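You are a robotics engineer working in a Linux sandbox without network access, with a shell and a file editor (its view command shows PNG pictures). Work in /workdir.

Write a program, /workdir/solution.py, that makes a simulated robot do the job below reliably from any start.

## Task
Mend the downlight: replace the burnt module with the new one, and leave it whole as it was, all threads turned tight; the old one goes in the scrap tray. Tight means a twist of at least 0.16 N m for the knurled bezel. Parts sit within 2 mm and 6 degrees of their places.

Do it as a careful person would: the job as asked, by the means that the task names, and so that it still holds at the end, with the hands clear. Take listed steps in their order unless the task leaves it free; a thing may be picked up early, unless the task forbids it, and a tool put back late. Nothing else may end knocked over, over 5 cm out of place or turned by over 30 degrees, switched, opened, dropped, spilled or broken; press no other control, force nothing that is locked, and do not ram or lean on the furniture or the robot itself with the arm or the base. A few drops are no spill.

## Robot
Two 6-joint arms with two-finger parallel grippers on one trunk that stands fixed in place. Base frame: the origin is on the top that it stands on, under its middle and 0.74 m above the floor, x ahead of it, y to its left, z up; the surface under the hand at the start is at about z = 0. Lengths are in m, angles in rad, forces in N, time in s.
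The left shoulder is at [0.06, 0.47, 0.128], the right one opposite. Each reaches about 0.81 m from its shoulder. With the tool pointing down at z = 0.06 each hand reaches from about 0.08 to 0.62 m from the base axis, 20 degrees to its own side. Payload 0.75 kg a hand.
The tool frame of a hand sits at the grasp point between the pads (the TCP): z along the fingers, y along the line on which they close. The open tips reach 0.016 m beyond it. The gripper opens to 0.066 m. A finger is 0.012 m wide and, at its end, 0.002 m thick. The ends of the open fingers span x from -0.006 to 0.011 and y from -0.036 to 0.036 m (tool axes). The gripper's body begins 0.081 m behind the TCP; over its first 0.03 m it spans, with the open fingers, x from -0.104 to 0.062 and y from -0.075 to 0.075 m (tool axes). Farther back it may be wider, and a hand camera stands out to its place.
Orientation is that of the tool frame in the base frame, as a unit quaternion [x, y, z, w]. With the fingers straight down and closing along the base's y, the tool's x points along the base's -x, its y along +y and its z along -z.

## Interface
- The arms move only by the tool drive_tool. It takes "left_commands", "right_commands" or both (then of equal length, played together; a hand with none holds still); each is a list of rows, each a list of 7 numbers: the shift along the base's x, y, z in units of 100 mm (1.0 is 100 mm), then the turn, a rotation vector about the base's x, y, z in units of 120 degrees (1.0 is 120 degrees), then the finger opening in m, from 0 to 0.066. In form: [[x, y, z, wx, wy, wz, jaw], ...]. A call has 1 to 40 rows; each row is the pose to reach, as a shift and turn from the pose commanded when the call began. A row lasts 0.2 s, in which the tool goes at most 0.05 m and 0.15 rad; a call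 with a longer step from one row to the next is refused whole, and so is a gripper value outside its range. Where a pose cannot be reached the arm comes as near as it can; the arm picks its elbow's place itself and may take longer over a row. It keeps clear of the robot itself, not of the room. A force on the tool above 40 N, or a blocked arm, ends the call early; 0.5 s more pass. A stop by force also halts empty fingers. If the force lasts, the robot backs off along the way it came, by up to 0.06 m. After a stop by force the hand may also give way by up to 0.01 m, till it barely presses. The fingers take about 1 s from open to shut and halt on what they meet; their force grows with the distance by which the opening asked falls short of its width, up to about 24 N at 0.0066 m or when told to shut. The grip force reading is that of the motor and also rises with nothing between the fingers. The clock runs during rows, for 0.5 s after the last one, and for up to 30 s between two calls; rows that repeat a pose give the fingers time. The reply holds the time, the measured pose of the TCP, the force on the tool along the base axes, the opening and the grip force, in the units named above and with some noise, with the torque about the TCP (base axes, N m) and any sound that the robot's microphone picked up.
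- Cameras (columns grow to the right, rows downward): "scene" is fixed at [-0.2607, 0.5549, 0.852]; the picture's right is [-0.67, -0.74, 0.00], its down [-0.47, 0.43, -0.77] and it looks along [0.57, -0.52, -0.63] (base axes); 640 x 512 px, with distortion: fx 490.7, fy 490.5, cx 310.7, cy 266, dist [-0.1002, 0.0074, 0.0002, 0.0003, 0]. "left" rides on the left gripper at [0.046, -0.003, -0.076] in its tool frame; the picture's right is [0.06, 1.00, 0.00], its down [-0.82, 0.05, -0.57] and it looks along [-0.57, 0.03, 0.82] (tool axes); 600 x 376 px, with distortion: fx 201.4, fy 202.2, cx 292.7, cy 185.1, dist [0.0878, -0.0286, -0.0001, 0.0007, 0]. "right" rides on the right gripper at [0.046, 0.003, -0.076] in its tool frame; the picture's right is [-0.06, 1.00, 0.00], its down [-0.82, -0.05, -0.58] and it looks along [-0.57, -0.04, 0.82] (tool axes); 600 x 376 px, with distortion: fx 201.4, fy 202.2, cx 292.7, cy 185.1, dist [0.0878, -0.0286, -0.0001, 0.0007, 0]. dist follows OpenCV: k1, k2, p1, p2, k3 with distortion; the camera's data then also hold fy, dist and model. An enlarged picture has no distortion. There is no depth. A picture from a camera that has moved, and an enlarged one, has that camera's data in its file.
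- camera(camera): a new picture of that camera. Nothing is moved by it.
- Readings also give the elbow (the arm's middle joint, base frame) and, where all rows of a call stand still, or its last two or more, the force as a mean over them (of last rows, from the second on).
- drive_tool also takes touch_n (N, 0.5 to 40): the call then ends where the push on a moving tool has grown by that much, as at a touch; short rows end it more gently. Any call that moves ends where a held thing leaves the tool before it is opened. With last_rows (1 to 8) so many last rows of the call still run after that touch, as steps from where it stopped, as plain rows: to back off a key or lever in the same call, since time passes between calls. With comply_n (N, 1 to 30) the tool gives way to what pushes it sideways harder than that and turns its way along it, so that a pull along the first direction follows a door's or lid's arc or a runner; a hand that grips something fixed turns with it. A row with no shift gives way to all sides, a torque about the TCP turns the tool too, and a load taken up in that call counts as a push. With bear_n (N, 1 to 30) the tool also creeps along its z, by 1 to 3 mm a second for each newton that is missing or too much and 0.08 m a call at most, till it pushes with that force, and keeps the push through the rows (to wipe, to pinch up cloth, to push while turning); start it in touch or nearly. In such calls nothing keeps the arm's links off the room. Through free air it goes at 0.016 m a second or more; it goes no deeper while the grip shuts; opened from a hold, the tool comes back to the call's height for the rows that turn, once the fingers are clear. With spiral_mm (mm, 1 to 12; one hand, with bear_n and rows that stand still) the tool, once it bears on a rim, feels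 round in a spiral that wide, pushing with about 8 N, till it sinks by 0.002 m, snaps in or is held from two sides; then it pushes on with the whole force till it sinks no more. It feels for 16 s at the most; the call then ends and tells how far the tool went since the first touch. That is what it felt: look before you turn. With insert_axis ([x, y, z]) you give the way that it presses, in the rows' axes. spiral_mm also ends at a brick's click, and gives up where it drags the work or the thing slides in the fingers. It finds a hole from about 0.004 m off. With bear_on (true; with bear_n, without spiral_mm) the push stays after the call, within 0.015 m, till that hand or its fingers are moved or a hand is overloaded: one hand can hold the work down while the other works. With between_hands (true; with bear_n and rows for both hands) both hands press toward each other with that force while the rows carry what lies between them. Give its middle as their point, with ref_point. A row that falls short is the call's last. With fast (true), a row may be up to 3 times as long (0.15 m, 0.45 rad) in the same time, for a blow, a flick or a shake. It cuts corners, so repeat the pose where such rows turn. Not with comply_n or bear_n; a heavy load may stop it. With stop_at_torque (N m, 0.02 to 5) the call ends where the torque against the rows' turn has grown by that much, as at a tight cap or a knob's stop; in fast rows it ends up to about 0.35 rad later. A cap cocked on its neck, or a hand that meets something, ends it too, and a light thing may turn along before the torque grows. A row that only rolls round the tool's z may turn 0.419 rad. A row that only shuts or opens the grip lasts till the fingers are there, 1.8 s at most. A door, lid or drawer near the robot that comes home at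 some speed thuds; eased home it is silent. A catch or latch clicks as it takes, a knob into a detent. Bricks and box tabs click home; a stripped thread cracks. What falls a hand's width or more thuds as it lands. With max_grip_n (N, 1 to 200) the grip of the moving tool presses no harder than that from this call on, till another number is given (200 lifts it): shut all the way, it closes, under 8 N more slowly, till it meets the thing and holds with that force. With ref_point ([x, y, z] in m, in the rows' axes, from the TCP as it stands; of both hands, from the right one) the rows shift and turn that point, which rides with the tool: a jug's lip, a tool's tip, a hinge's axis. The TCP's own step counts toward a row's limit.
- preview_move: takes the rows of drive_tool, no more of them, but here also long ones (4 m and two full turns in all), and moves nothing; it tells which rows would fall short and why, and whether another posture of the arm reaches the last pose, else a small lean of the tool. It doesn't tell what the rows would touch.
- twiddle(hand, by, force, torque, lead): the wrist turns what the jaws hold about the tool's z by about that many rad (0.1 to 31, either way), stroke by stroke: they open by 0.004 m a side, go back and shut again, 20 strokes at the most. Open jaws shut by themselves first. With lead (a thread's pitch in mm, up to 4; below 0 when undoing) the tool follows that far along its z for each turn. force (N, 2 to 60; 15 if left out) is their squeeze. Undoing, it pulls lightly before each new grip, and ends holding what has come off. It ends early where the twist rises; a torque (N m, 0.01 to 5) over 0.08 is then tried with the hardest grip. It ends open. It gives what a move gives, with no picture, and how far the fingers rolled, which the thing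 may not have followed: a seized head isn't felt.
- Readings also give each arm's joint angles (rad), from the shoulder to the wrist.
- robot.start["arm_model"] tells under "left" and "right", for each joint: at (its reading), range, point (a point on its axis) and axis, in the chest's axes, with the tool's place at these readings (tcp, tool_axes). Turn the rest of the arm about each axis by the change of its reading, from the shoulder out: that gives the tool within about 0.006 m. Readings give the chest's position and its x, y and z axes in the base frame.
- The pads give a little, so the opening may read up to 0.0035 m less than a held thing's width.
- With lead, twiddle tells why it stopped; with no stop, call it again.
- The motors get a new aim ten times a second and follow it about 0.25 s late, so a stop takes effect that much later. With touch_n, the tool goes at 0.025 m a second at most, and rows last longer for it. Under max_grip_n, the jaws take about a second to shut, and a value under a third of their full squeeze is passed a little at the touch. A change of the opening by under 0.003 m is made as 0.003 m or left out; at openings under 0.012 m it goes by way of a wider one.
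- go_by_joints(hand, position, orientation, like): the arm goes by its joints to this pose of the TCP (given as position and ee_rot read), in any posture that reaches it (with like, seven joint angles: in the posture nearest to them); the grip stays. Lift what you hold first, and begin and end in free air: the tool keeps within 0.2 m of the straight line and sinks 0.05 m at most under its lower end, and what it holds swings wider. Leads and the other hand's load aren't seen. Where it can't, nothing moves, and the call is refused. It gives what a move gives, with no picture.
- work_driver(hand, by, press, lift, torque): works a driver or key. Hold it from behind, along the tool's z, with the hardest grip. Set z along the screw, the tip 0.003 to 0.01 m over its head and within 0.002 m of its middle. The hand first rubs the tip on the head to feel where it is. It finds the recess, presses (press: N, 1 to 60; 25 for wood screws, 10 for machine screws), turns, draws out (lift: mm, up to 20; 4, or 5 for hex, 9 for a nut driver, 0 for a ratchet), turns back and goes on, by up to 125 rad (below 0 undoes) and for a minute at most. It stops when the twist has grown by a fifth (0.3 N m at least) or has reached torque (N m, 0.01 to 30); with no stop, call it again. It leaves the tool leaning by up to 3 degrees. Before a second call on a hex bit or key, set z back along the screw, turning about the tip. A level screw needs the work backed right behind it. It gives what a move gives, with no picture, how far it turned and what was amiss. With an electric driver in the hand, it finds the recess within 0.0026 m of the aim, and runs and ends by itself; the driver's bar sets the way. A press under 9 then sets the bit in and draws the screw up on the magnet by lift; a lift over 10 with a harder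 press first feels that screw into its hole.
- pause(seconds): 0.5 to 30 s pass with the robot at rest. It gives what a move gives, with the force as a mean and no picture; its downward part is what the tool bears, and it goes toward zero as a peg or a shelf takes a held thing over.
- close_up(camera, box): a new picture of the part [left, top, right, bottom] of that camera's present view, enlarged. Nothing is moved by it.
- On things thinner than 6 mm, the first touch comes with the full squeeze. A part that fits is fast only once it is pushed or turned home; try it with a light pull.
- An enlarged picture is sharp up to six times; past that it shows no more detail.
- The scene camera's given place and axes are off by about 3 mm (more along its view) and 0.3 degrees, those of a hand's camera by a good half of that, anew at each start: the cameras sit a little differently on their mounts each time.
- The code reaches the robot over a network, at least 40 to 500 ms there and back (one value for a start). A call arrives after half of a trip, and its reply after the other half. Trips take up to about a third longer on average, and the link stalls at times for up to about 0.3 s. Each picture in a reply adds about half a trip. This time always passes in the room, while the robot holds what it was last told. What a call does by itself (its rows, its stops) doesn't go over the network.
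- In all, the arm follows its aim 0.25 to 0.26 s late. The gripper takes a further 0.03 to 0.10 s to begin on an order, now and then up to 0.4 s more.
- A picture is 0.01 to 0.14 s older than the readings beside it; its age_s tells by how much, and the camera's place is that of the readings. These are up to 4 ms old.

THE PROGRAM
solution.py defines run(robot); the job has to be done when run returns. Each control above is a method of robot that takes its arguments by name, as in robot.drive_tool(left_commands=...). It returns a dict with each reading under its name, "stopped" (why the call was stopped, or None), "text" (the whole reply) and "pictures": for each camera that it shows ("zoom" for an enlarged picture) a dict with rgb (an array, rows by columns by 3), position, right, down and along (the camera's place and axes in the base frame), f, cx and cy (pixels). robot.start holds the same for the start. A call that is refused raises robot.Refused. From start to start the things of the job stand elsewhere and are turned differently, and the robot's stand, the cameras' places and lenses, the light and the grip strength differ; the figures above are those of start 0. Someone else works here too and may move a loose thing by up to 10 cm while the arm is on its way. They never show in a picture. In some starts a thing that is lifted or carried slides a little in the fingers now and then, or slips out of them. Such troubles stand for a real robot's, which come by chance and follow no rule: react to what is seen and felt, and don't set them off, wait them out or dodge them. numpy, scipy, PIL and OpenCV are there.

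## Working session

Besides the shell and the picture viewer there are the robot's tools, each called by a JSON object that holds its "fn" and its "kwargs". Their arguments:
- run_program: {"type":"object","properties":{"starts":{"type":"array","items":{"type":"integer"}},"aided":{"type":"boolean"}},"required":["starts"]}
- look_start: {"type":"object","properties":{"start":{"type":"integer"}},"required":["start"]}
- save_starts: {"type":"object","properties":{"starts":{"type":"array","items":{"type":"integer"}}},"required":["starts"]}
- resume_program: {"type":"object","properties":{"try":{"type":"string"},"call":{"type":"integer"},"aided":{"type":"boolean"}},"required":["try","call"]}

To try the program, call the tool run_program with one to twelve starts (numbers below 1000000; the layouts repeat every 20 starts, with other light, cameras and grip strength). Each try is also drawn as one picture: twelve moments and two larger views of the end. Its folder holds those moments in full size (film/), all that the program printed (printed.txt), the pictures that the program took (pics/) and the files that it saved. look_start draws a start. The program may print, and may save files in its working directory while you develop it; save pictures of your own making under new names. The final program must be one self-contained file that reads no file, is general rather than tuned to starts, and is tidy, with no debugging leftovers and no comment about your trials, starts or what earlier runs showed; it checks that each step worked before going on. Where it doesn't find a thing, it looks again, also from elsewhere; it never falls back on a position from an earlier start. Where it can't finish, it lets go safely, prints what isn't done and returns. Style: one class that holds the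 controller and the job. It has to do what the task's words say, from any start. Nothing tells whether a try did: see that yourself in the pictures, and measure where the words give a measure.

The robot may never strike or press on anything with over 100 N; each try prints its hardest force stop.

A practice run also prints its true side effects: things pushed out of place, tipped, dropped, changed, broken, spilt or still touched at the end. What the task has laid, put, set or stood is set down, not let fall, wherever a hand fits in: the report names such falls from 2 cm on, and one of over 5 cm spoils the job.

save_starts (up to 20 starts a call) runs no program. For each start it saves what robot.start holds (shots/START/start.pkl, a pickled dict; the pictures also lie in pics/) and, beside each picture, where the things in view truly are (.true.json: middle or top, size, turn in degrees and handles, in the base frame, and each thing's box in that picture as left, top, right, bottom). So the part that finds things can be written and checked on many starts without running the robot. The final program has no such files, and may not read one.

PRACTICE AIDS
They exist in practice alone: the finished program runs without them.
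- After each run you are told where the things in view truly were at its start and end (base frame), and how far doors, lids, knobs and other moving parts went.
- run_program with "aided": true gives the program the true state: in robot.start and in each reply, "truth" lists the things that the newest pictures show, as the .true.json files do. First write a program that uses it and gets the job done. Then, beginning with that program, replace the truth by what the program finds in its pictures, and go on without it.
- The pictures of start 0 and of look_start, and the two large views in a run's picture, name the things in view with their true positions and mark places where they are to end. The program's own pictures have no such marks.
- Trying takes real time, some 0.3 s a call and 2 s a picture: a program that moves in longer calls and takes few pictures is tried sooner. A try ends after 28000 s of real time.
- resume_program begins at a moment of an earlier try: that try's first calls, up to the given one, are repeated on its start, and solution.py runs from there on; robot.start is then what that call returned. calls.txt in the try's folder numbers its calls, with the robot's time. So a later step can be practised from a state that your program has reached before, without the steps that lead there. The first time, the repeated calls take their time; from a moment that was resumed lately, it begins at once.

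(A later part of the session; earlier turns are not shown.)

```bash
cd /workdir; cat src/c_ctl.py
```

```text
class Mender:
    """Drives both arms and does the job. A step that goes wrong raises RuntimeError."""

    def __init__(self, robot):
        self.robot = robot
        self.state = dict(robot.start)
        self.lenses = dict(robot.start["pictures"])
        self.arms = {side: self.make_arm(side) for side in ("left", "right")}
        self.worker = None  # the arm that works at the lamp
        self.jig = self.tray = None
        self.places = {}  # the pose of each single part whose place is known
        self.lost_at = np.array([0.3, 0, 0])  # where a missing part is looked for first
        self.tried = []  # tool poses of the grasps tried since the last one that held
        self.bare = []  # places where a hand has looked for a part in vain since then
        self.calibrated, self.screwed, self.tight = False, True, False

    # ------------------------------------------------------------ readings

    def make_arm(self, side):
        model = self.state["arm_model"][side]
        chest = pose_of(self.state["chest position"], self.state["chest axes"])
        signs = MIRROR if side == "left" else np.ones(6)
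        arm = SimpleNamespace(
            side=side, signs=signs, zero=np.array(model["at"])[JOINTS] * signs,
            points=place(chest, np.array(model["point"])[JOINTS]),
            axes=unit(np.array(model["axis"])[JOINTS] @ chest[:3, :3].T) * signs[:, None],
            tool=chest @ pose_of(model["tcp"], model["tool_axes"]),
            slack=np.zeros(6), jaw=OPEN, part=None, held=None)
        self.uncalibrate(arm)
        arm.shoulder, arm.q = arm.points[1], arm.zero.copy()
        arm.mount = inv(arm.tool) @ camera_pose(self.lenses[side])
        arm.aim = inverse(arm, tool_pose(place(arm.tool, PADS) + 0.008 * UP, heading_of(arm.tool)), arm.q)
        return arm

    def uncalibrate(self, arm):
        arm.errors, arm.doubt = np.zeros(len(ARM_ERRORS)), np.diag(ARM_ERRORS ** 2)

    def ask(self, control, **arguments):
        try:
            reply = getattr(self.robot, control)(**arguments)
        except self.robot.Refused as refusal:
            raise RuntimeError(f"the robot refused: {refusal}") from refusal
        self.state.update(reply)
        for side, arm in self.arms.items():
            if side + "_position" in reply:
                pose = frame(reply[side + "_position"], Rotation.from_quat(reply[side + "_ee_rot"]).as_rotvec())
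                arm.q = inverse(arm, pose, np.array(reply[side + "_joint angles"])[JOINTS] * arm.signs)
        return reply

    def hand(self, arm):
        return true_tool(arm, arm.q, arm.errors)

    def tip(self, arm):
        """The point of the tool that is steered: the held part's foot, or else the pads."""
        return arm.held[:3, 3] if arm.part else PADS

    def other(self, arm):
        return self.arms["left" if arm.side == "right" else "right"]

    def push(self, arm):
        """The upward force on a hand."""
        return self.state[arm.side + "_contact_force"][2]

    def twist(self, arm):
        """The torque with which a hand screws in."""
        return self.state[arm.side + "_ft_torque"][2]

    def width(self, arm):
        return self.state[arm.side + "_grip_width"]

    def holds(self, arm, part):
        return abs(self.width(arm) - 2 * part.radius + 0.0015) < 0.004

    def holder(self):
        return next((arm for arm in self.arms.values() if arm.part), None)

    def bearing(self, arm, point):
        return np.arctan2(point[1] - arm.shoulder[1], point[0] - arm.shoulder[0])

    def joints_for(self, arm, pose, near=None):
        """The joint readings at which the tool truly has this pose."""
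        q = near
        if near is None:
            bearing = self.bearing(arm, pose[:3, 3])
            q = np.array([bearing, 0.1, 1.7, 0, 1.3, wrap(bearing - heading_of(pose))])
        q = inverse(arm, shifted(pose, -arm.errors[18:]), q)
        return q - arm.errors[:6] - arm.errors[6:12] * forward(arm, q)[1][2]

    # ------------------------------------------------------------ where things are

    def forget(self, *parts):
        for part in parts:
            for piece in pieces(part):
                self.places.pop(piece, None)

    def missing(self, doubted=()):
        """The parts that are neither in a hand nor at a known place that is not in doubt."""
        known = {*self.places, *(piece for arm in self.arms.values() for piece in pieces(arm.part))} - set(doubted)
        return [part for part in PARTS if known.isdisjoint(pieces(part))]

    def pile(self, point):
        """The parts that lie at a place, from the bottom up."""
        return [part for part in PARTS if part in self.places and apart(middle_of(part, self.places[part]), point) < 0.02]

    def stack(self):
        return self.pile(self.jig[:3, 3])

    def uppermost(self, part):
        """What is to be taken first at a part's place, and its pose. The lens stays in the reflector if it sits there."""
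        part = LENS if part is PAIR else part
        *lower, top = self.pile(middle_of(part, self.places[part]))
        if top is LENS and REFLECTOR in lower and sits(self.places[LENS], pieces(PAIR, self.places[REFLECTOR])[LENS]):
            return PAIR, self.places[REFLECTOR]
        return top, self.places[top]

    def at_lamp(self, point):
        return apart(point, self.jig[:3, 3]) < 0.02

    def pin_turn(self, pose):
        """The least turn that brings a module's holes in line with the pins."""
        return wrap(yaw_of(self.jig) + np.pi / 2 - yaw_of(pose), np.pi)

    def seated(self, part):
        pose = self.places.get(part, np.eye(4))
        height = np.clip(pose[2, 3], TIGHT_HEIGHT, part.seat) if part is BEZEL else part.seat
        return sits(pose, shifted(self.jig, UP * height)) and (part is not NEW or abs(self.pin_turn(pose)) < 0.08)

    def in_order(self):
        """Whether all that is on the lamp may stay there."""
        return all(part is proper and self.seated(part) for part, proper in zip(self.stack(), MENDED))

    def is_due(self, part):
        return self.in_order() and MENDED[len(self.stack())] in pieces(part)

    def scrapped(self):
        if self.tray is None or BURNT not in self.places:
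            return False
        return (np.abs(place(inv(self.tray), middle_of(BURNT, self.places[BURNT]))) < (0.045, 0.06, 0.03)).all()

    def obstacles(self, but=None, lamp=NEW.entry):
        """Posts (x, y, top, radius) that stand for the jig, the lamp up to some height, the tray and the parts."""
        shapes = [(self.jig, [UP * lamp], 0.026), (self.jig, patch([0.011], [0.039], 0.031), 0.015),
                  (self.jig, patch([0.02], [0.015, 0.045], 0.009), 0.028)]
        if self.tray is not None:
            shapes += [(self.tray, border(0.053, 0.068, 0.035), 0.012), (self.tray, [UP * TRAY_FLOOR], 0.04)]
        posts = [(*point, radius) for pose, points, radius in shapes for point in place(pose, points)]
        return np.array(posts + [post_of(part, pose) for part, pose in self.places.items() if part not in pieces(but)])

    # ------------------------------------------------------------ moving

    def drive(self, arm, aims, **options):
        """Play joint aims as rows, keeping track of the aim and of each joint's slack; tells if a stop ended it."""
        aims = [aim for a, b in zip([arm.aim, *aims], aims) for aim in short_steps(arm, a, b)]
        for first in range(0, len(aims), 40):
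            path, before = np.array([arm.aim, *aims[first:first + 40]]), arm.q
            start, *poses = (forward(arm, aim)[0] for aim in path)
            rows = [[*(pose - start)[:3, 3] * 10, *turn_of(pose @ inv(start)) / np.radians(120), arm.jaw]
                    for pose in poses]
            reply = self.ask("drive_tool", **{arm.side + "_commands": np.array(rows).tolist()}, **options)
            moved = arm.q - before
            if reply["stopped"]:
                path = np.concatenate([np.linspace(a, b, 20) for a, b in zip(path, path[1:])])
                path = path[:norm(path - (arm.aim + moved), axis=1).argmin() + 1]
            if len(rows) == 1:
                slack = np.clip(arm.slack + path[-1] - arm.aim - moved, -PLAY, PLAY)
                arm.slack = np.where(np.abs(moved) > 0.003, np.sign(moved) * PLAY, slack)
            else:
                for step in np.diff(path, axis=0):
                    arm.slack = np.clip(arm.slack + step, -PLAY, PLAY)
            arm.aim = path[-1]
            if (reply["stopped"] and not options) or np.abs(arm.aim - arm.q).max() > 0.2:
                arm.aim, arm.slack = arm.q, np.zeros(6)
                raise RuntimeError(reply["stopped"] or f"the {arm.side} arm does not get where it is sent")
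            if reply["stopped"]:
                return True
        return False

    def follow(self, arm, path):
        """Lead the joints along a path, with each aim ahead of its joint by the joint's play."""
        aims, slack, last = [], arm.slack, arm.q
        for q in path:
            slack, last = np.clip(slack + 4 * (q - last), -PLAY, PLAY), q
            aims.append(arm.aim + q - arm.q + slack - arm.slack)
        self.drive(arm, aims)

    def travel(self, arm, goal, raised=None):
        """Go straight to a tool pose; raised, if given, lifts each pose of the way."""
        start, end = self.hand(arm), self.joints_for(arm, goal)
        end[5] = np.clip(wrap(end[5]), -ROLL_LIMIT - 0.2, ROLL_LIMIT + 0.2)
        shift, tilt = (goal - start)[:3, 3], swing(start[:3, 2], goal[:3, 2])
        swept = max(norm(tilt), abs(end[0] - arm.q[0])) + abs(end[5] - arm.q[5])
        count = int(max(norm(shift) / (0.02 if arm.part else 0.03), swept / 0.11)) + 1
        path, q = [], arm.q
        for share in np.arange(1, count + 1) / count:
            pose = frame(turn=tilt * share) @ start
            pose[:3, 3] = start[:3, 3] + shift * share
            q = self.joints_for(arm, pose, q)
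            path.append(np.r_[q[:5], arm.q[5] + (end[5] - arm.q[5]) * share])
        if raised:
            path = [self.joints_for(arm, raised(true_tool(arm, q, arm.errors)), q) for q in path]
        self.follow(arm, path)

    def hop(self, arm, goal, spare=0.0):
        """Go to a tool pose, rising over whatever stands in the way, with some height to spare."""
        start, posts, points = self.hand(arm), self.obstacles(lamp=BEZEL.seat + BEZEL.height), hull(OPEN)
        if arm.part:
            rims = [ring(arm.part.radius, z) for z in (0, arm.part.height)]
            posts, points = self.obstacles(), np.vstack([hull(2 * arm.part.radius), place(arm.held, np.vstack(rims))])

        def raised(pose):
            slopes = [end[2, 3] - apart(pose[:3, 3], end[:3, 3]) - pose[2, 3] for end in (start, goal)]
            least = (0.02 if arm.part else 0.06) - place(pose, points)[:, 2].min()
            return shifted(pose, UP * max(spare + max(lift(place(pose, points), posts, 0.015, 1) + 0.015, least), *slopes))

        if apart(start[:3, 3], goal[:3, 3]) > 0.015 or start[:3, 2] @ goal[:3, 2] < 0.95:
            if raised(start)[2, 3] > start[2, 3] + 0.003:
                self.travel(arm, raised(start))
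            self.travel(arm, goal, raised)
            if raised(goal)[2, 3] < goal[2, 3] + 0.003:
                return
        self.travel(arm, goal)

    def rise(self, arm, by):
        self.travel(arm, shifted(self.hand(arm), UP * by))

    def rest(self, arm):
        """Take a hand out of the way, to its own side."""
        goal = tool_pose((0.27, arm.shoulder[1], 0.26), 0)
        if apart(self.hand(arm)[:3, 3], goal[:3, 3]) > 0.05:
            if self.hand(arm)[2, 3] < 0.14:
                self.rise(arm, 0.15 - self.hand(arm)[2, 3])
            self.travel(arm, goal)

    def nudge(self, arm, shift, turn):
        """Shift the tip by a little while turning the tool, allowing for the play in the joints."""
        pose, jac = forward(arm, arm.q)
        effect = jac[:3] - np.cross(pose[:3, :3] @ self.tip(arm), jac[3:].T).T
        aim, aim_jac = forward(arm, arm.aim)
        free = -0.8 * (PLAY + arm.slack), 0.8 * (PLAY - arm.slack)
        order = np.r_[0, 0, 0, turn]
        for gain in [1] + [0.8] * 7:
            turns = np.linalg.solve(aim_jac, order)
            order[:3] += gain * (shift - effect @ (turns - np.clip(turns, *free)))
        order[:3] *= min(1, 0.04 / (norm(order[:3]) + 1e-9))
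        self.drive(arm, [inverse(arm, frame(aim[:3, 3] + order[:3], turn) @ frame(turn=turn_of(aim)), arm.aim)])

    def miss(self, arm, goal):
        """The shift of the tip, and the turn if it is worth making, that take the tool to a pose."""
        hand = self.hand(arm)
        turn = turn_of(goal @ inv(hand))
        return place(goal, self.tip(arm)) - place(hand, self.tip(arm)), turn * (norm(turn) > 0.01)

    def settle(self, arm, goal, within):
        """Nudge the tool until its tip is where it would be at a pose."""
        for _ in range(12):
            shift, turn = self.miss(arm, goal)
            level = abs(shift[2]) < 0.0015
            if level and norm(shift[:2]) < within and norm(turn) < 0.02:
                return
            self.nudge(arm, shift * (0.8, 0.8, 0 if level else 0.6), 0.5 * turn)
        if norm(self.miss(arm, goal)[0]) > 0.004:
            raise RuntimeError("the hand does not get to its place")

    def creep(self, arm, goal, pace=0.004):
        """Go up or down to a tool pose until there or until something is met; tells how far short it is."""
        shift, turn = self.miss(arm, goal)
        way, free, stalls = np.sign(shift[2]), None, 0
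        for _ in range(40):
            left = way * shift[2]
            if left < 0.001 or stalls > 3:
                break
            step, steer = min(pace, left), stalls < 2
            self.nudge(arm, np.r_[shift[:2] * steer, way * step], 0.6 * turn * steer)
            shift, turn = self.miss(arm, goal)
            stalls = stalls + 1 if left - way * shift[2] < 0.6 * step else 0
            against = -way * self.push(arm)
            if free is not None and against - free > (4 if stalls else 10):
                break
            if free is None or not stalls:
                free = against
        return way * shift[2]

    def roll(self, arm, angle, pace=0.4, **options):
        """Turn the last joint alone; a positive angle screws a thread in."""
        count = int(abs(angle) / pace) + 1
        return self.drive(arm, [arm.aim + np.eye(6)[5] * angle * k / count for k in range(1, count + 1)], **options)

    def grip(self, arm, opening):
        arm.jaw = opening
        self.drive(arm, [arm.aim])

    # ------------------------------------------------------------ looking

    def look(self, camera, centre=None, radius=0.0):
        """A view from a camera: the whole picture, or enlarged round a ball."""
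        lens, arm = self.lenses[camera], self.arms.get(camera)
        if centre is None:
            picture = self.ask("camera", camera=camera)["pictures"][camera]
        else:
            pose = true_camera(arm, arm.q, arm.errors) if arm else camera_pose(lens)
            corners = place(inv(pose), centre) + radius * np.vstack([np.eye(3), -np.eye(3)])
            pixels, size = project(lens, corners), np.array(np.shape(lens["rgb"])[1::-1])
            half = size * np.clip((np.ptp(pixels, axis=0) / size).max(), 1 / 6, 1) / 2
            middle = np.clip((pixels.min(0) + pixels.max(0)) / 2, half, size - half)
            box = np.r_[middle - half, middle + half].round().astype(int).tolist()
            picture = self.ask("close_up", camera=camera, box=box)["pictures"]["zoom"]
        pose = camera_pose(picture)
        if arm:
            arm.q = inverse(arm, pose @ inv(arm.mount), arm.q)
            pose = true_camera(arm, arm.q, arm.errors)
        return make_view(picture, pose)

    def correct(self, arm, view, found, known, leeway):
        """Correct an arm's model by a thing that it sees, whose pose is known within some leeway.

        Gives the thing's pose as the corrected arm sees it, or None if the two don't agree."""
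        seen, axes = inv(view.pose) @ found.pose, np.kron(np.eye(2), known[:3, :3])

        def misfit(errors):
            return axes @ twist_of(inv(true_camera(arm, arm.q, errors) @ seen) @ known)

        errors, noise = arm.errors, 2 * axes @ found.spread @ axes.T + np.diag(np.square(leeway))
        for _ in range(3):
            miss = misfit(errors)
            jac = np.stack([(misfit(errors + 1e-5 * e) - miss) / 1e-5 for e in np.eye(len(errors))], 1)
            weight, miss = inv(jac @ arm.doubt @ jac.T + noise), miss + jac @ (arm.errors - errors)
            gain = arm.doubt @ jac.T @ weight
            errors = arm.errors - gain @ miss
        if miss @ weight @ miss > 80:
            return None
        arm.errors, arm.doubt = errors, arm.doubt - gain @ jac @ arm.doubt
        return true_camera(arm, arm.q, errors) @ seen

    def grounded(self, camera, view, found):
        """The pose of a part that is seen on the bench. Lying free and seen from close by, it corrects the arm."""
        part, pose, posts = found.part, found.pose, self.obstacles()
        base = base_of(part, pose)
        if norm(base - view.pose[:3, 3]) > 0.22:
            return stood(part, pose, base * LEVEL)
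        if found.share < 0.7 or (apart(posts[:, :2], base[:2]) - posts[:, 3]).min() < part.radius:
            return pose
        leeway = (1, 1, 4e-4, 4e-3, 4e-3, 1) if abs(pose[2, 2]) > 0.7 else (1, 1, 3e-3, 1, 1, 1)
        corrected = self.correct(self.arms[camera], view, found, rested(part, pose), leeway)
        return pose if corrected is None else rested(part, corrected)

    def sight(self, camera, point, reach=0.02):
        """Look closely at a place, and note which part is uppermost there and how it lies; gives that part, if any."""
        pile = self.pile(point)
        points = {part: point * LEVEL + UP * part.seat * self.at_lamp(point) for part in self.missing(pile)}
        if not points:
            return None
        middle = np.mean([foot + UP * part.height / 2 for part, foot in points.items()], 0)
        view = self.look(camera, middle, max(map(size_of, points)) + reach)
        vague = camera != "scene" and not (self.calibrated and camera == self.worker.side)
        found = recognise(view, points, reach, 0.1 if vague else 0.012 if camera == "scene" else 0.025)
        if found:
            top = post_of(found.part, found.pose)[2]
            self.forget(*(part for part in pile if part.entry >= found.part.entry or post_of(part, self.places[part])[2] > top))
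            pose = found.pose if self.at_lamp(point) else self.grounded(camera, view, found)
            self.places.update(pieces(found.part, pose))
        return found and found.part

    def review(self):
        """See what is on top of the lamp; it is taken to be empty if nothing shows from three sides."""
        arm, middle = self.worker, self.jig[:3, 3]
        self.rest(self.other(arm))
        arm.jaw = OPEN
        for turn in 0, 0.8, -0.8:
            self.hop(arm, tool_pose(middle + 0.13 * UP, self.bearing(arm, middle) + turn, LEAN))
            if self.sight(arm.side, middle, 0.012):
                return
        self.forget(*self.stack())

    def viewpoints(self, cameras):
        """Cameras to search with: first as they stand, then with the hands out of the way and at other places."""
        yield from cameras
        if self.holder():
            return
        if self.calibrated:
            self.review()
        arms = sorted(self.arms.values(), key=lambda arm: apart(arm.shoulder, self.lost_at))
        for arm in arms:
            self.rest(arm)
        yield "scene"
        for arm in arms:
            inward = -np.sign(arm.shoulder[1])
            for bearing in sorted(inward * np.array([-0.7, 0, 0.7, 1.2]),
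                                  key=lambda bearing: abs(bearing - self.bearing(arm, self.lost_at))):
                point = place(frame(arm.shoulder * LEVEL, UP * bearing), (0.3, 0, 0.24))
                self.travel(arm, tool_pose(point, bearing, -0.1))
                yield arm.side
            self.rest(arm)

    def locate(self, thing, first="scene"):
        """The rough pose of the lamp or the tray."""
        for camera in self.viewpoints(dict.fromkeys([first, "scene", *self.arms])):
            pose = search(self.look(camera), thing)
            if pose is not None:
                return pose
        raise RuntimeError(f"the {thing.name} is nowhere to be seen")

    def scan(self, camera, part):
        """Look closely at the likeliest places that show a part's colours, until some missing part turns up."""
        posts = self.obstacles(lamp=BEZEL.seat + BEZEL.height)
        points = leads(self.look(camera), part, posts[posts[:, 2] > TRAY_FLOOR], self.lost_at)
        points = (point for point in points if sum(apart(point, bare) < 0.03 for bare in self.bare) < 2)
        return any(self.sight(camera, point, 0.03) for point in islice(points, 3))

    def find(self):
        """Find one of the missing parts."""
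        missing = self.missing()
        for camera in self.viewpoints(["scene", *self.arms]):
            if self.missing() != missing or self.scan(camera, missing[0]):
                return
        self.bare = []
        raise RuntimeError(f"the {missing[0].name} is nowhere to be seen")

    def inspect(self, arm, part, guess):
        """The pose of a part that should be close to a guessed one, or pitched from it, if it is seen so."""
        middle, across = middle_of(part, guess), self.hand(arm)[:3, 1]
        guesses = [frame(middle, across * pitch) @ frame(-middle) @ guess for pitch in (0, 0.15, -0.15, 0.3, -0.3)]
        found = best_of(measure(self.look(arm.side, middle, size_of(part) + 0.008), part, guesses, 0.012))
        return found and found.pose

    def check_hold(self, arm):
        """Measure how the part lies in the hand."""
        part, guess = arm.part, self.hand(arm) @ arm.held
        pose = self.inspect(arm, part, guess) if self.holds(arm, part) else None
        if pose is None or norm(middle_of(part, pose) - middle_of(part, guess)) > 0.008:
            raise RuntimeError(f"the {part.name} is not in the hand as it should be")
        arm.held = inv(self.hand(arm)) @ pose
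```

```bash
cd /workdir; cat src/d_job.py
```

```text
    # ------------------------------------------------------------ getting ready

    def survey(self):
        """Find the lamp, and choose the arm that works there."""
        rough = self.locate(LAMP)
        view = self.look("scene", rough[:3, 3] + 0.04 * UP, 0.1)
        found = fit(view, slide(view, rough, lamp_outline, 60)[0], lamp_outline, (0.02, 0.02, 0.02, 1e-4, 1e-4, 0.15),
                    (20, 12, 6, 3))
        self.jig = frame(rough[:3, 3], UP * yaw_of(found.pose if found.share > 0.4 else rough))
        self.places = {part: shifted(self.jig, UP * part.seat) for part in (BURNT, REFLECTOR, LENS, BEZEL)}
        self.worker, self.lost_at = self.arms["left" if rough[1, 3] > -0.025 else "right"], rough[:3, 3]
        self.rest(self.other(self.worker))

    def sight_jig(self, arm, rough):
        """Correct an arm's model by a look at the jig, if that is made out."""
        view, guesses = self.look(arm.side, self.jig[:3, 3] + 0.04 * UP, 0.09 if rough else 0.065), [self.jig]
        if rough:
            turns = np.vstack([(0, 0, 0), 0.08 * np.eye(3), -0.08 * np.eye(3)])
            guesses = [slide(view, self.jig @ frame(turn=turn), lamp_outline, 70)[0] for turn in turns]
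        found = best_of([fit(view, guess, lamp_outline, reaches=(12, 8, 4, 3, 3) if rough else (8, 4, 3))
                         for guess in guesses], 0.8 if rough else 0.6)
        return found and self.correct(arm, view, found, self.jig, [1e-4] * 3 + [1e-3] * 3) is not None

    def calibrate(self):
        """Learn the working arm's errors by looking at the jig from several sides."""
        arm, middle = self.worker, self.jig[:3, 3]
        bearing, sightings = self.bearing(arm, middle), 0
        self.rest(self.other(arm))
        self.uncalibrate(arm)
        for heading, lean, offset in 2 * [
                (0, 0.2, (-0.02, 0, 0.16)), (0, 0.3, (0, 0, 0.125)), (0.8, 0.4, (-0.05, -0.05, 0.14)),
                (-0.8, 0.4, (-0.05, 0.05, 0.14)), (-2, 0, (0, 0, 0.125)), (2, 0, (0, 0, 0.125)), (0, 0, (0, 0, 0.125))]:
            margin = 0 if sightings else 0.01
            self.travel(arm, tool_pose(place(frame(middle + margin * UP, UP * bearing), offset), bearing + heading, lean))
            if (sightings and self.sight_jig(arm, rough=False)) or self.sight_jig(arm, rough=True):
                sightings += 1
            if sightings >= 6 and heading == lean == 0:
                self.calibrated = True
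                return
        raise RuntimeError("the hand's camera does not make out the jig")

    # ------------------------------------------------------------ taking

    def placer(self, part):
        """The arm that puts a part where it belongs."""
        if part is BURNT:
            return min(self.arms.values(), key=lambda arm: apart(self.tray[:3, 3], arm.shoulder))
        return self.worker

    def reaches(self, arm, pose):
        """Whether an arm gets to a tool pose with its elbow and its wrist well bent."""
        q = self.joints_for(arm, pose)
        within = (LOWEST + 0.1 < q).all() and (q < HIGHEST - 0.1).all()
        return within and q[4] > 0.4 and abs(q[3]) < 1.9 and abs(q[5]) < ROLL_LIMIT

    def best_grasp(self, arm, part, pose):
        """The tool pose for taking a part.

        It leaves room for the hand and its view, differs from those tried, and is easy to seat or right the part from."""
        point = place(pose, UP * (part.hold if tilt_of(pose) < 1 else part.waist))
        point[2] = max(point[2], base_of(part, pose)[2] + 0.009)
        bearing, posts, points = self.bearing(arm, point), self.obstacles(but=part), hull(arm.jaw)
        sightline = np.linspace(PADS, arm.mount[:3, 3] - HOVER * UP, 8)[1:]
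        back, options = max(point[0] + 0.02, self.jig[0, 3] + 0.07), []  # what stands farther back is not known
        for heading in bearing + np.linspace(-2.6, 2.6, 53):
            for lean in LEANS[0] + 0.02, -0.3, 0, LEAN, 0.6, LEANS[1] - 0.01:
                tool = tool_pose((0, 0, 0), heading, lean)
                square = swing(tool[:3, 1], unit(tool[:3, 1] - pose[:3, 2] * (pose[:3, 2] @ tool[:3, 1])))
                if norm(square) < 0.35:
                    tool = frame(point, square) @ tool
                    outside = place(tool, points)
                    cost = laying(part, pose[:3, 2] @ tool[:3, :3])[0] + 3 * norm(square) ** 2
                    cost += 0.1 * (heading - bearing) ** 2 + 0.5 * (lean - LEAN) ** 2
                    cost += 1000 * max(0, lift(outside, posts, 0.003, 3))
                    cost += 100 * max(0, lift(place(tool, sightline), posts, 0.015, 10))
                    cost += 4 * sum(likeness(tool, tried) for tried in self.tried)
                    cost += 100 * max(0, 0.075 - apart(outside, 0).min(), (outside @ (1, 0, -0.7)).max() - back)
                    if part is NEW and arm is self.worker:
                        cost += 0.5 * wrap(heading + self.pin_turn(pose) - self.bearing(arm, self.jig[:3, 3]), np.pi) ** 2
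                    options.append((cost, tool))
        for _, tool in sorted(options, key=lambda option: option[0]):
            if self.reaches(arm, tool):
                return tool
        raise RuntimeError(f"the {part.name} is out of reach")

    def approach(self, arm, part, pose):
        """Hover over a part and see how it lies; gives its pose and the tool's for it, or None if it has gone."""
        goal = self.best_grasp(arm, part, pose)
        for _ in range(3):
            self.hop(arm, goal @ frame(-HOVER * UP))
            self.lost_at, before = middle_of(part, pose), goal
            seen = self.sight(arm.side, self.lost_at)
            if not seen:
                self.forget(part)
                self.tried.append(goal)
                self.bare.append(self.lost_at)
                return None
            top, pose = self.uppermost(seen)
            if top is not part:
                return None
            goal = self.best_grasp(arm, part, pose)
            if likeness(before, goal) > 0.75:
                break
        return pose, goal

    def grasp(self, arm, part, pose, goal):
        """Come down round a part and shut the fingers on it, with their tips just clear of what it lies on."""
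        self.forget(part)
        self.tried.append(goal)
        self.travel(arm, shifted(goal, UP * (post_of(part, pose)[2] + 0.012 - place(goal, PADS)[2])))
        short = self.creep(arm, goal, 0.007)
        if short > 0.004:
            raise RuntimeError(f"the fingers meet something on their way to the {part.name}")
        if short > 0.001:
            goal = shifted(goal, UP * (short + 0.0015))
            self.creep(arm, goal)
        self.settle(arm, goal, 0.001)
        self.grip(arm, 0)
        if not self.holds(arm, part):
            raise RuntimeError(f"the fingers missed the {part.name}")
        arm.part, arm.held = part, inv(self.hand(arm)) @ pose

    def take(self, wanted):
        """Pick up a part from the lamp or the bench, or first what lies on it."""
        part, pose = self.uppermost(wanted)
        point = middle_of(part, pose)
        arm = self.worker if self.at_lamp(point) else min(
            self.arms.values(), key=lambda arm: (max(REACH, apart(point, arm.shoulder)), arm is not self.placer(part)))
        self.rest(self.other(arm))
        arm.jaw = OPEN if self.at_lamp(point) else min(OPEN, 2 * part.radius + 0.017)
        plan = self.approach(arm, part, pose)
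        if plan:
            self.grasp(arm, part, *plan)
            start, nested = self.hand(arm), (part.entry - part.seat) * self.at_lamp(point)
            if self.creep(arm, shifted(start, UP * (nested + 0.012)), 0.005) > 0.006 and nested:
                self.creep(arm, start)
                self.screwed = part is BEZEL
                self.release(arm)
                raise RuntimeError(f"the {part.name} is stuck")
            self.check_hold(arm)
            self.tried, self.bare = [], []

    # ------------------------------------------------------------ putting down

    def handy(self, arm):
        """Whether the part in a hand is held so that it can go to its place."""
        return laying(arm.part, arm.held[:3, 2])[0] < 0.2

    def free_spot(self, arm, relay=False):
        """A bare place on the bench near the lamp; for a relay, one that both arms reach."""
        spots, middle, posts = grid((0.13, 0.45), (-0.45, 0.45), 0.01), self.jig[:3, 3], self.obstacles()
        clutter = coverage(self.look("scene"), spots, ("not green", np.vstack([ring(0.02, 0), ring(0.05, 0)])))
        cost, room = apart(spots, middle) + 0.3 * clutter, 0.07 if self.handy(arm) else 0.14
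        limits = [(apart(spots[:, None, :2], posts[:, :2]) - posts[:, 3]).min(1) - room,
                  middle[0] - 0.02 - spots[:, 0], apart(spots, 0) - 0.1 - room]
        for user in self.arms.values() if relay else [arm]:
            limits += [REACH - 0.02 - apart(spots, user.shoulder), apart(spots, user.shoulder) - 0.24]
        if not relay:
            cost += 0.5 * np.maximum(0, REACH - apart(spots, self.other(arm).shoulder))
        return spots[(cost - 30 * np.minimum(0, limits).sum(0)).argmin()]

    def carrying(self, arm, point, heading=None):
        """The tool pose that has the held part standing on a point, facing as it does or another way.

        Over the lamp, the new module's holes are in line with the pins."""
        up = laying(arm.part, arm.held[:3, 2])[1]
        tool = tool_pose(point, heading_of(self.hand(arm)) if heading is None else heading, lean_of(up))
        pose = frame(turn=swing(tool[:3, :3] @ up, UP)) @ tool @ arm.held
        if arm.part is NEW and self.at_lamp(point):
            pose = frame(turn=UP * self.pin_turn(pose)) @ pose
        return stood(arm.part, pose, point) @ inv(arm.held)

    def facing(self, arm, point):
        """The way to face at a point: along the arm, or across it where the hand has to lean far."""
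        bearing = self.bearing(arm, point)
        return bearing + (0 if self.handy(arm) else np.copysign(np.pi / 2, wrap(heading_of(self.hand(arm)) - bearing)))

    def carry_to(self, arm, point):
        """Carry the held part to a point, and level it there if it has turned a little in the fingers."""
        for _ in range(3):
            self.hop(arm, self.carrying(arm, point, self.facing(arm, point)))
            if self.handy(arm):
                self.check_hold(arm)
            if not self.handy(arm) or norm(self.miss(arm, self.carrying(arm, point))[1]) < 0.04:
                return
            self.rise(arm, 0.008)

    def let_go(self, arm):
        """Open the fingers and rise clear of what they held."""
        part, arm.part = arm.part, None
        if arm.jaw == 0:
            self.grip(arm, min(OPEN, 2 * part.radius + 0.014) if part else OPEN)
        self.creep(arm, shifted(self.hand(arm), UP * ((part or BEZEL).radius + 0.002)), 0.008)
        self.rise(arm, 0.018)

    def release(self, arm):
        """Leave the held part where it stands."""
        pose = self.hand(arm) @ arm.held
        self.places.update(pieces(arm.part, pose))
        self.lost_at = middle_of(arm.part, pose)
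        self.let_go(arm)

    def set_down(self, arm, point):
        """Lower the held part on to a level surface, let it go and see how it stands."""
        self.carry_to(arm, point + 0.014 * UP)
        exact = arm is self.worker and self.handy(arm)
        if self.creep(arm, self.carrying(arm, point - UP * (0 if exact else 0.004))) > 0.012:
            raise RuntimeError(f"something is in the way of the {arm.part.name}")
        part = arm.part
        self.release(arm)
        if not self.sight(arm.side, self.lost_at):
            self.forget(part)

    def scrap(self, arm):
        """Lay the held module in the tray, if that is still at its place."""
        point = self.tray[:3, 3]
        self.carry_to(arm, point + 0.06 * UP)
        self.tray = None
        self.tray = self.locate(TRAY, arm.side)
        if apart(self.tray[:3, 3], point) < 0.015:
            self.set_down(arm, self.tray[:3, 3] + TRAY_FLOOR * UP)

    def seat(self, arm):
        """Put the held part in its place on the lamp, unless it has turned too far in the fingers."""
        part, middle = arm.part, self.jig[:3, 3]
        for offset in (0, 0, 0), (0, 0, 0), *ring(0.001, 0, 4):
            self.carry_to(arm, middle + UP * (part.entry + 0.018))
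            if not self.handy(arm):
                return
            entry = self.carrying(arm, middle + offset + UP * (part.entry + 0.003))
            if self.creep(arm, entry) > 0.004:
                raise RuntimeError(f"something is in the way of the {part.name}")
            self.settle(arm, entry, 0.0006)
            if self.creep(arm, shifted(entry, UP * (part.seat - part.entry - 0.003)), 0.003) < 0.0022:
                self.release(arm)
                self.review()
                return
            self.creep(arm, shifted(entry, UP * 0.005))
            self.rise(arm, 0.01)
        raise RuntimeError(f"the {part.name} does not go home")

    def deliver(self, arm):
        """Put the held part where it belongs; or else on the bench, to wait, to be righted or for the other arm."""
        relay = arm is not self.placer(arm.part)
        if relay or not self.handy(arm) or not (arm.part is BURNT or self.is_due(arm.part)):
            self.set_down(arm, self.free_spot(arm, relay))
        elif arm.part is BURNT:
            self.scrap(arm)
        else:
            self.seat(arm)

    # ------------------------------------------------------------ the thread

    def clasp(self, arm, height, roll):
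        """Take the bezel on the lamp with the hand upright and its last joint at an angle."""
        point = self.jig[:3, 3] + UP * (height + BEZEL.hold)
        bearing, arm.jaw = self.bearing(arm, point), OPEN
        goal = tool_pose(point, bearing - roll)
        if norm(self.miss(arm, goal)[0]) > 0.008:
            self.hop(arm, tool_pose(point + 0.04 * UP, bearing))
            self.roll(arm, roll - arm.q[5])
            self.travel(arm, shifted(goal, 0.03 * UP))
            self.creep(arm, goal, 0.007)
        else:
            self.roll(arm, roll - arm.q[5])
        self.settle(arm, goal, 0.001)
        self.grip(arm, 0)
        if not self.holds(arm, BEZEL):
            raise RuntimeError("the fingers missed the bezel")

    def unclasp(self, arm, guess):
        """Open the hand, turn it to the front and measure the height of the bezel."""
        self.grip(arm, OPEN)
        for roll in 0, 0.8, -0.8:
            self.roll(arm, roll - arm.q[5])
            pose = self.inspect(arm, BEZEL, shifted(self.jig, UP * guess))
            if pose is not None:
                self.places[BEZEL] = pose
                return pose[2, 3]
        raise RuntimeError("the bezel is not seen on the lamp")

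    def unscrew(self):
        """Turn the bezel out until it stops rising."""
        arm, height = self.worker, TIGHT_HEIGHT
        for _ in range(8):
            self.clasp(arm, height, ROLL_LIMIT)
            self.roll(arm, -2 * ROLL_LIMIT, 0.2)
            before, height = height, self.unclasp(arm, height + 0.001)
            if height > BEZEL.seat - 0.001 and height - before < 0.0009:
                self.screwed = False
                return self.let_go(arm)
        raise RuntimeError("the bezel does not come loose")

    def snug(self, arm, wanted):
        """Turn on in small steps until the twist is as wanted or the fingers slip; gives the twist reached."""
        start, twists = self.hand(arm), [0, 0]
        while len(twists) < 16 and np.mean(twists[-2:]) < wanted and arm.q[5] < ROLL_LIMIT + 0.1:
            self.roll(arm, 0.05)
            if norm(self.miss(arm, start)[0][:2]) > 0.002:
                break
            twists.append(self.twist(arm))
        return np.convolve(twists, [0.5, 0.5]).max()

    def tighten(self):
        """Turn the bezel in until it is down and the twist has grown well beyond that of the running thread."""
        arm, height, running, wanted = self.worker, self.places[BEZEL][2, 3], [], 1.5 * TIGHT_TWIST
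        self.screwed = True
        for _ in range(9):
            self.clasp(arm, height, -ROLL_LIMIT)
            growth = 0
            if self.roll(arm, 2 * ROLL_LIMIT, 0.2, stop_at_torque=0.1):
                idle = np.median(running or [0.1])
                growth = self.snug(arm, idle + wanted) - idle
            else:
                running.append(self.twist(arm))
            height = self.unclasp(arm, max(TIGHT_HEIGHT, height - 0.001))
            if growth >= wanted and height < TIGHT_HEIGHT + 0.001:
                self.tight = True
                print(f"The bezel is down and holds a twist of over {growth:.2f} N m.")
                return self.let_go(arm)
            if growth >= wanted:
                break
            if growth > TIGHT_TWIST / 2:
                wanted = max(TIGHT_TWIST, wanted - 0.03)
        self.unscrew()
        self.take(BEZEL)
        raise RuntimeError("the bezel does not screw down tight")

    # ------------------------------------------------------------ the job

    def step(self):
        """Do the next thing that the places of the parts call for."""
        if self.jig is None:
            self.survey()
        elif self.tray is None:
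            self.tray = self.locate(TRAY)
        elif self.holder():
            self.deliver(self.holder())
        elif self.missing():
            self.find()
        elif not self.calibrated:
            self.calibrate()
        elif not self.in_order() and self.screwed and BEZEL in self.stack():
            self.unscrew()
        elif not self.in_order():
            self.take(self.stack()[-1])
        elif not self.scrapped():
            self.take(BURNT)
        elif len(self.stack()) < len(MENDED):
            self.take(MENDED[len(self.stack())])
        else:
            self.tighten()

    def unload(self, arm):
        """Put down a part that may hang anywhere in the fingers, feeling for the bench."""
        self.creep(arm, shifted(self.hand(arm), 0.025 * UP), 0.008)
        spot = self.free_spot(arm)
        self.hop(arm, self.carrying(arm, spot + 0.035 * UP, self.facing(arm, spot)), spare=0.025)
        self.creep(arm, self.carrying(arm, spot - 0.004 * UP))

    def free_hands(self):
        """Put down what is still held, and get the hands into free air."""
        self.ask("pause", seconds=1)
        for arm in self.arms.values():
            if arm.part and self.width(arm) > 0.01:
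                self.unload(arm)
            if arm.part:
                self.lost_at = place(self.hand(arm), PADS)
            if arm.jaw == 0 or self.hand(arm)[2, 3] < 0.11:
                self.let_go(arm)

    def recover(self):
        self.free_hands()
        if self.calibrated:
            self.uncalibrate(self.other(self.worker))
            self.review()

    def withdraw(self):
        self.free_hands()
        for arm in self.arms.values():
            self.rest(arm)

    def works(self, action):
        try:
            action()
        except (RuntimeError, ValueError, cv2.error) as trouble:
            print(f"Trouble: {trouble}.")
            return False
        return True

    def undone(self):
        jobs = [] if self.scrapped() else ["the burnt module is not in the scrap tray"]
        jobs += [f"the {part.name} is not fitted" for part in MENDED if self.jig is None or not self.seated(part)]
        return jobs if self.tight else jobs + ["the bezel is not tightened on the mended lamp"]

    def mend(self):
        action, troubles = self.step, 0
        for _ in range(100):
            action = self.step if self.works(action) else self.recover
            troubles += action == self.recover
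            if self.tight or troubles > 12:
                break
        any(self.works(self.withdraw) for _ in range(3))
        print("Not done: " + "; ".join(self.undone()) + "." if self.undone() else "The downlight is mended.")
```

```bash
cd /workdir; cat src/dev.py src/x7.py src/x9.py; cat an60.py an62.py an63.py; cat sm.sh lg.sh ed.py
```

```text
import pickle, base64
np.set_printoptions(precision=2, suppress=True, linewidth=170)
NAMED={p.name:p for p in PARTS}
LOG=open('log.txt','w'); _print=print
def print(*a,**k):
    _print(*a,**k)
    if 'file' not in k: _print(*a,file=LOG,flush=True)
_recognise=recognise; LAST={}
def recognise(view,points,reach,vague):
    f=_recognise(view,points,reach,vague); LAST.update(found=f,points=points,reach=reach); return f
class Dev(Mender):
    def __init__(s, robot, load=None):
        s.log=[]; s.views=[]; s.n=0; s.depth=0; s.k=0
        if load:
            d=pickle.loads(base64.b64decode(load)); s.__dict__.update(d); s.robot=robot; s.state=dict(robot.start); s.depth=0
            s.places={NAMED[n]:p for n,p in s.places.items()}
            for a in s.arms.values(): a.part=a.part and NAMED[a.part]
            for k,l in s.lenses.items(): l['rgb']=np.zeros(l['rgb'],np.uint8)
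            s.ask('pause',seconds=.5)
        else: super().__init__(robot)
    def p(s,*a): print(f'{s.n:3d} {s.state.get("clock",0):5.0f}'+'  '*s.depth,*a,file=LOG,flush=True)
    def ask(s, control, **a):
        r=super().ask(control, **a); s.n+=1
        s.log.append((control,a,{k:v for k,v in r.items() if k not in('pictures','text')}))
        x=[l for l in r['text'].split('\n') if l and not l.startswith(('left','right','chest','clock')) and control in('drive_tool','pause')]
        if x: s.p('>>',x)
        return r
    def mark(s):
        d={k:v for k,v in s.__dict__.items() if k not in('robot','state','log','views','places','arms','worker')}
        d['arms']={k:SimpleNamespace(**{**vars(a),'part':a.part and a.part.name}) for k,a in s.arms.items()}; d['worker']=s.worker and d['arms'][s.worker.side]
        d['places']={p.name:x for p,x in s.places.items()}
        d['lenses']={k:{**l,'rgb':np.shape(l['rgb'])} for k,l in s.lenses.items()}
        open('marks.txt','a').write(f'{s.n} '+base64.b64encode(pickle.dumps(d)).decode()+'\n')
    def works(s,action):
        s.mark(); s.p('====',action.__name__,{p.name[:4]:(middle_of(p,x)*1e3).round().astype(int).tolist()+[round(np.degrees(tilt_of(x)))] for p,x in s.places.items()}); return super().works(action)
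    def look(s,camera,centre=None,radius=0.):
        v=super().look(camera,centre,radius); s.views.append(dict(n=s.n,tag=camera,pic={k:x for k,x in v.lens.items() if k!='rgb'},pose=v.pose,jig=s.jig,centre=centre)); return v
    def told(s,part,pose): return f'{part.name} at {(base_of(part,pose)-s.jig[:3,3]*s.at_lamp(pose[:3,3]))*1e3} tilt {np.degrees(tilt_of(pose)):.1f} yaw {np.degrees(yaw_of(pose)):.1f}'
    def sight(s,camera,point,reach=.02):
        LAST.clear(); r=super().sight(camera,point,reach); f=LAST.get('found')
        if LAST: s.views[-1].update(points={p.name:x for p,x in LAST['points'].items()},reach=reach,part=f and f.part.name,found=f and f.pose)
        s.p('sight',camera,point*1e3,[p.name[:4] for p in LAST.get('points',[])],f and f'share {f.share:.2f} score {f.score:.0f} '+s.told(f.part,f.pose)); return r
    def scan(s,camera,part):
        s.p('scan',camera,part.name); k=len(s.views); posts=s.obstacles(lamp=BEZEL.seat+BEZEL.height)
        try: return super().scan(camera,part)
        finally: s.views[k].update(scan=part.name,posts=posts,near=s.lost_at)
    def inspect(s,arm,part,guess):
        pose=super().inspect(arm,part,guess); s.views[-1].update(part=part.name,guess=guess,found=pose)
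        s.p('inspect',None if pose is None else s.told(part,pose)+f' d {(middle_of(part,pose)-middle_of(part,guess))*1e3} {np.degrees(norm(pose[:3,2]-guess[:3,2])):.1f}'); return pose
    def correct(s,arm,view,found,known,leeway):
        h=s.hand(arm); r=super().correct(arm,view,found,known,leeway); s.p('correct',r is not None,f'share {found.share:.2f}',twist_of(inv(h)@s.hand(arm))*1e3); return r
    def locate(s,thing,first='scene'):
        r=super().locate(thing,first); s.p('locate',thing.name,r[:2,3]*1e3,round(np.degrees(yaw_of(r)))); return r
    def nudge(s,arm,shift,turn):
        super().nudge(arm,shift,turn); s.say(arm,'. %5.1f'%(shift[2]*1e3),s.tip(arm))
    def grip(s,arm,o): super().grip(arm,o); s.say(arm,'grip')
    def roll(s,arm,angle,pace=.4,**o): r=super().roll(arm,angle,pace,**o); s.say(arm,'roll %.2f'%angle); return r
    def travel(s,arm,goal,height=None): super().travel(arm,goal,height); s.say(arm,'travel err %s'%((s.hand(arm)-goal)[:3,3]*1e3).round(1))
    def say(s,arm,t='',point=PADS):
        T=s.hand(arm); h=arm.side; P=T@arm.held if arm.part else T
        s.p(t,h[0],((place(T,point)-(0 if s.jig is None else s.jig[:3,3]))*1e3).round(1),'tilt',np.degrees(P[:2,2]).round(1),'q6 %.2f'%arm.q[5],'F',s.state[h+'_contact_force'],'M',s.state[h+'_ft_torque'],'w',s.state[h+'_grip_width'])
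    def save(s): pickle.dump(s.log,open('log.pkl','wb')); pickle.dump(s.views,open('views.pkl','wb'))
def traced(name):
    def f(s,*a,**k):
        s.p(name.upper(),*[getattr(x,'name',None) or getattr(x,'side',None) or (x if isinstance(x,(str,float)) else x*1e3 if np.shape(x)==(3,) else '') for x in a]); s.depth+=1
        try: return getattr(Mender,name)(s,*a,**k)
        finally: s.depth-=1
    setattr(Dev,name,f)
for n_ in 'survey calibrate approach grasp take let_go set_down scrap seat unload review clasp unscrew tighten snug find rest settle creep'.split(): traced(n_)
def run(robot):
    s=Dev(robot)
    try: s.mend()
    finally: s.save()
class Faulty(Dev):
    def plan(s):
        s.rng=np.random.default_rng(int(abs(s.state['left_position'][0]*1e4+s.state['right_position'][1]*1e8))+SEED); s.leg=0
        s.faults=set(s.rng.choice(6,2,replace=False).tolist())
    def deliver(s,arm):
        leg=s.leg; s.leg+=1
        if leg not in s.faults: return super().deliver(arm)
        r=s.rng; m=s.jig[:3,3]; b=s.bearing(arm,m); mode=r.choice(['edge','tumble'])
        if arm is not s.worker: mode='tumble'; m=s.hand(arm)[:3,3]*LEVEL
        a=r.uniform(0,6.28); way=np.array([np.cos(a),np.sin(a),0])
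        if mode=='edge':
            top=max([NEW.entry]+[post_of(p,s.places[p])[2] for p in s.stack()])
            tool=s.carrying(arm,m+way*r.uniform(.005,.045)+UP*(top+r.uniform(.008,.02)),b)
        else:
            way[0]=-abs(way[0]); tool=tool_pose(m+way*r.uniform(.08,.13)+UP*r.uniform(.07,.11),b,r.choice([-.5,-.3,.7,.9]))
        s.hop(arm,tool); print('FAULT',mode,arm.part.name,((place(s.hand(arm),PADS)-s.jig[:3,3])*1e3).round())
        s.grip(arm,OPEN); s.grip(arm,0)
        raise RuntimeError('dropped')
SEED=1
def run(robot):
    s=Faulty(robot); s.plan()
    try: s.mend()
    finally: s.save()
import pickle,base64,glob,sys
src=''.join(open(f'src/{f}.py').read() for f in 'a_geom b_vision c_ctl d_job'.split()); exec(src)
np.set_printoptions(precision=2,suppress=True,linewidth=170)
def marks(run):
    return [(int(l.split()[0]),pickle.loads(base64.b64decode(l.split()[1]))) for l in open(glob.glob(f'runs/{run}*')[0]+'/marks.txt')]
def mender(d):
    s=Mender.__new__(Mender); s.__dict__.update(d); N={p.name:p for p in PARTS}
    s.places={N[n]:p for n,p in s.places.items()}
    for a in s.arms.values(): a.part=a.part and N[a.part]
    return s
if __name__=='__main__':
    D=[]
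    for r in glob.glob('runs/03[12]*'):
        for n,d in marks(r[5:]):
            for a in d['arms'].values(): D.append((np.abs(a.aim-a.q).max(),r,n))
    D.sort(reverse=True); print([ (round(a,3),r[5:],n) for a,r,n in D if '032_start25' not in r][:8], np.median([d[0] for d in D]))
    s=mender(dict(marks('032_start25'))[183]); a=s.arms['left']; b=s.bearing(a,s.jig[:3,3])
    for lean in -.5,-.3,.7,.9:
        g=tool_pose(s.jig[:3,3]+(-.131,.054,.078),b,lean); q=s.joints_for(a,g); print(lean,q,twist_of(inv(g)@true_tool(a,q,a.errors))*1e3)
from an60 import *
import time
for run,n,part in ('032_start24',228,NEW),('032_start55',274,REFLECTOR),('032_start22',193,BURNT),('032_start24',194,NEW),('032_start24',108,LENS),('032_start24',137,BURNT):
    s=mender([d for k,d in marks(run) if k==n][-1]); s.tried=[]
    part,pose=s.uppermost(part); a=s.worker if run!='032_start22' else s.arms['left']; a.jaw=min(OPEN,2*part.radius+.017)
    print(run,n,part.name)
    for k in range(4):
        t=time.time(); g=s.best_grasp(a,part,pose); s.tried.append(g)
        print('  heading',round(wrap(heading_of(g)-s.bearing(a,g[:3,3])),2),'lean',round(lean_of(g[2,:3]),2),round(time.time()-t,2))
from lib import *
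N={p.name:p for p in PARTS}; ims=[]
for run,n in [('033_start33',447),('033_start33',452),('033_start33',498),('033_start32',322),('033_start32',327),('033_start55',514),('033_start35',385),('033_start35',390)]:
    v=[v for v in load(run) if v['n']==n][0]; view=vw(v); part=N[v['part']]
    ims.append(overlay(view,v['guess'],part.outline,sc=1))
    fits=measure(view,part,[v['guess']],.012); print(run,n,[(round(f.share,2),round(f.score)) for f in fits])
montage(ims,'mine/show.png',3,.75)
#!/bin/bash
# sm.sh run [from to]: the log without the single moves
./lg.sh $1 ${2:-0} ${3:-99999} ${4:-170} | grep -v -E '^ ?[0-9]+ [0-9]+ (\. |travel|roll|grip|SETTLE|CREEP|REST|LET_GO|CLASP|GRASP|APPROACH|SNUG|correct True)'
#!/bin/bash
# lg.sh run from to
awk -v a=$2 -v b=$3 '{n=$1+0; if($1 ~ /^[0-9]+$/) cur=n; if(cur>=a && cur<=b) print}' /workdir/runs/$1*/log.txt | sed 's/  */ /g; s/\[ /[/g; s/array//g' | cut -c1-${4:-150}
class F:
    def __init__(s,n): s.n='/workdir/src/'+n; s.s=open(s.n).read()
    def rep(s,a,b):
        assert s.s.count(a)==1,(s.s.count(a),a)
        s.s=s.s.replace(a,b); s.w()
    def cut(s,a,b,new):
        i=s.s.index(a); j=s.s.index(b,i) if b else len(s.s)
        s.s=s.s[:i]+new+s.s[j:]; s.w()
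    def w(s): open(s.n,'w').write(s.s)
A,B,C,D,V=map(F,('a_geom.py','b_vision.py','c_ctl.py','d_job.py','dev.py'))
```

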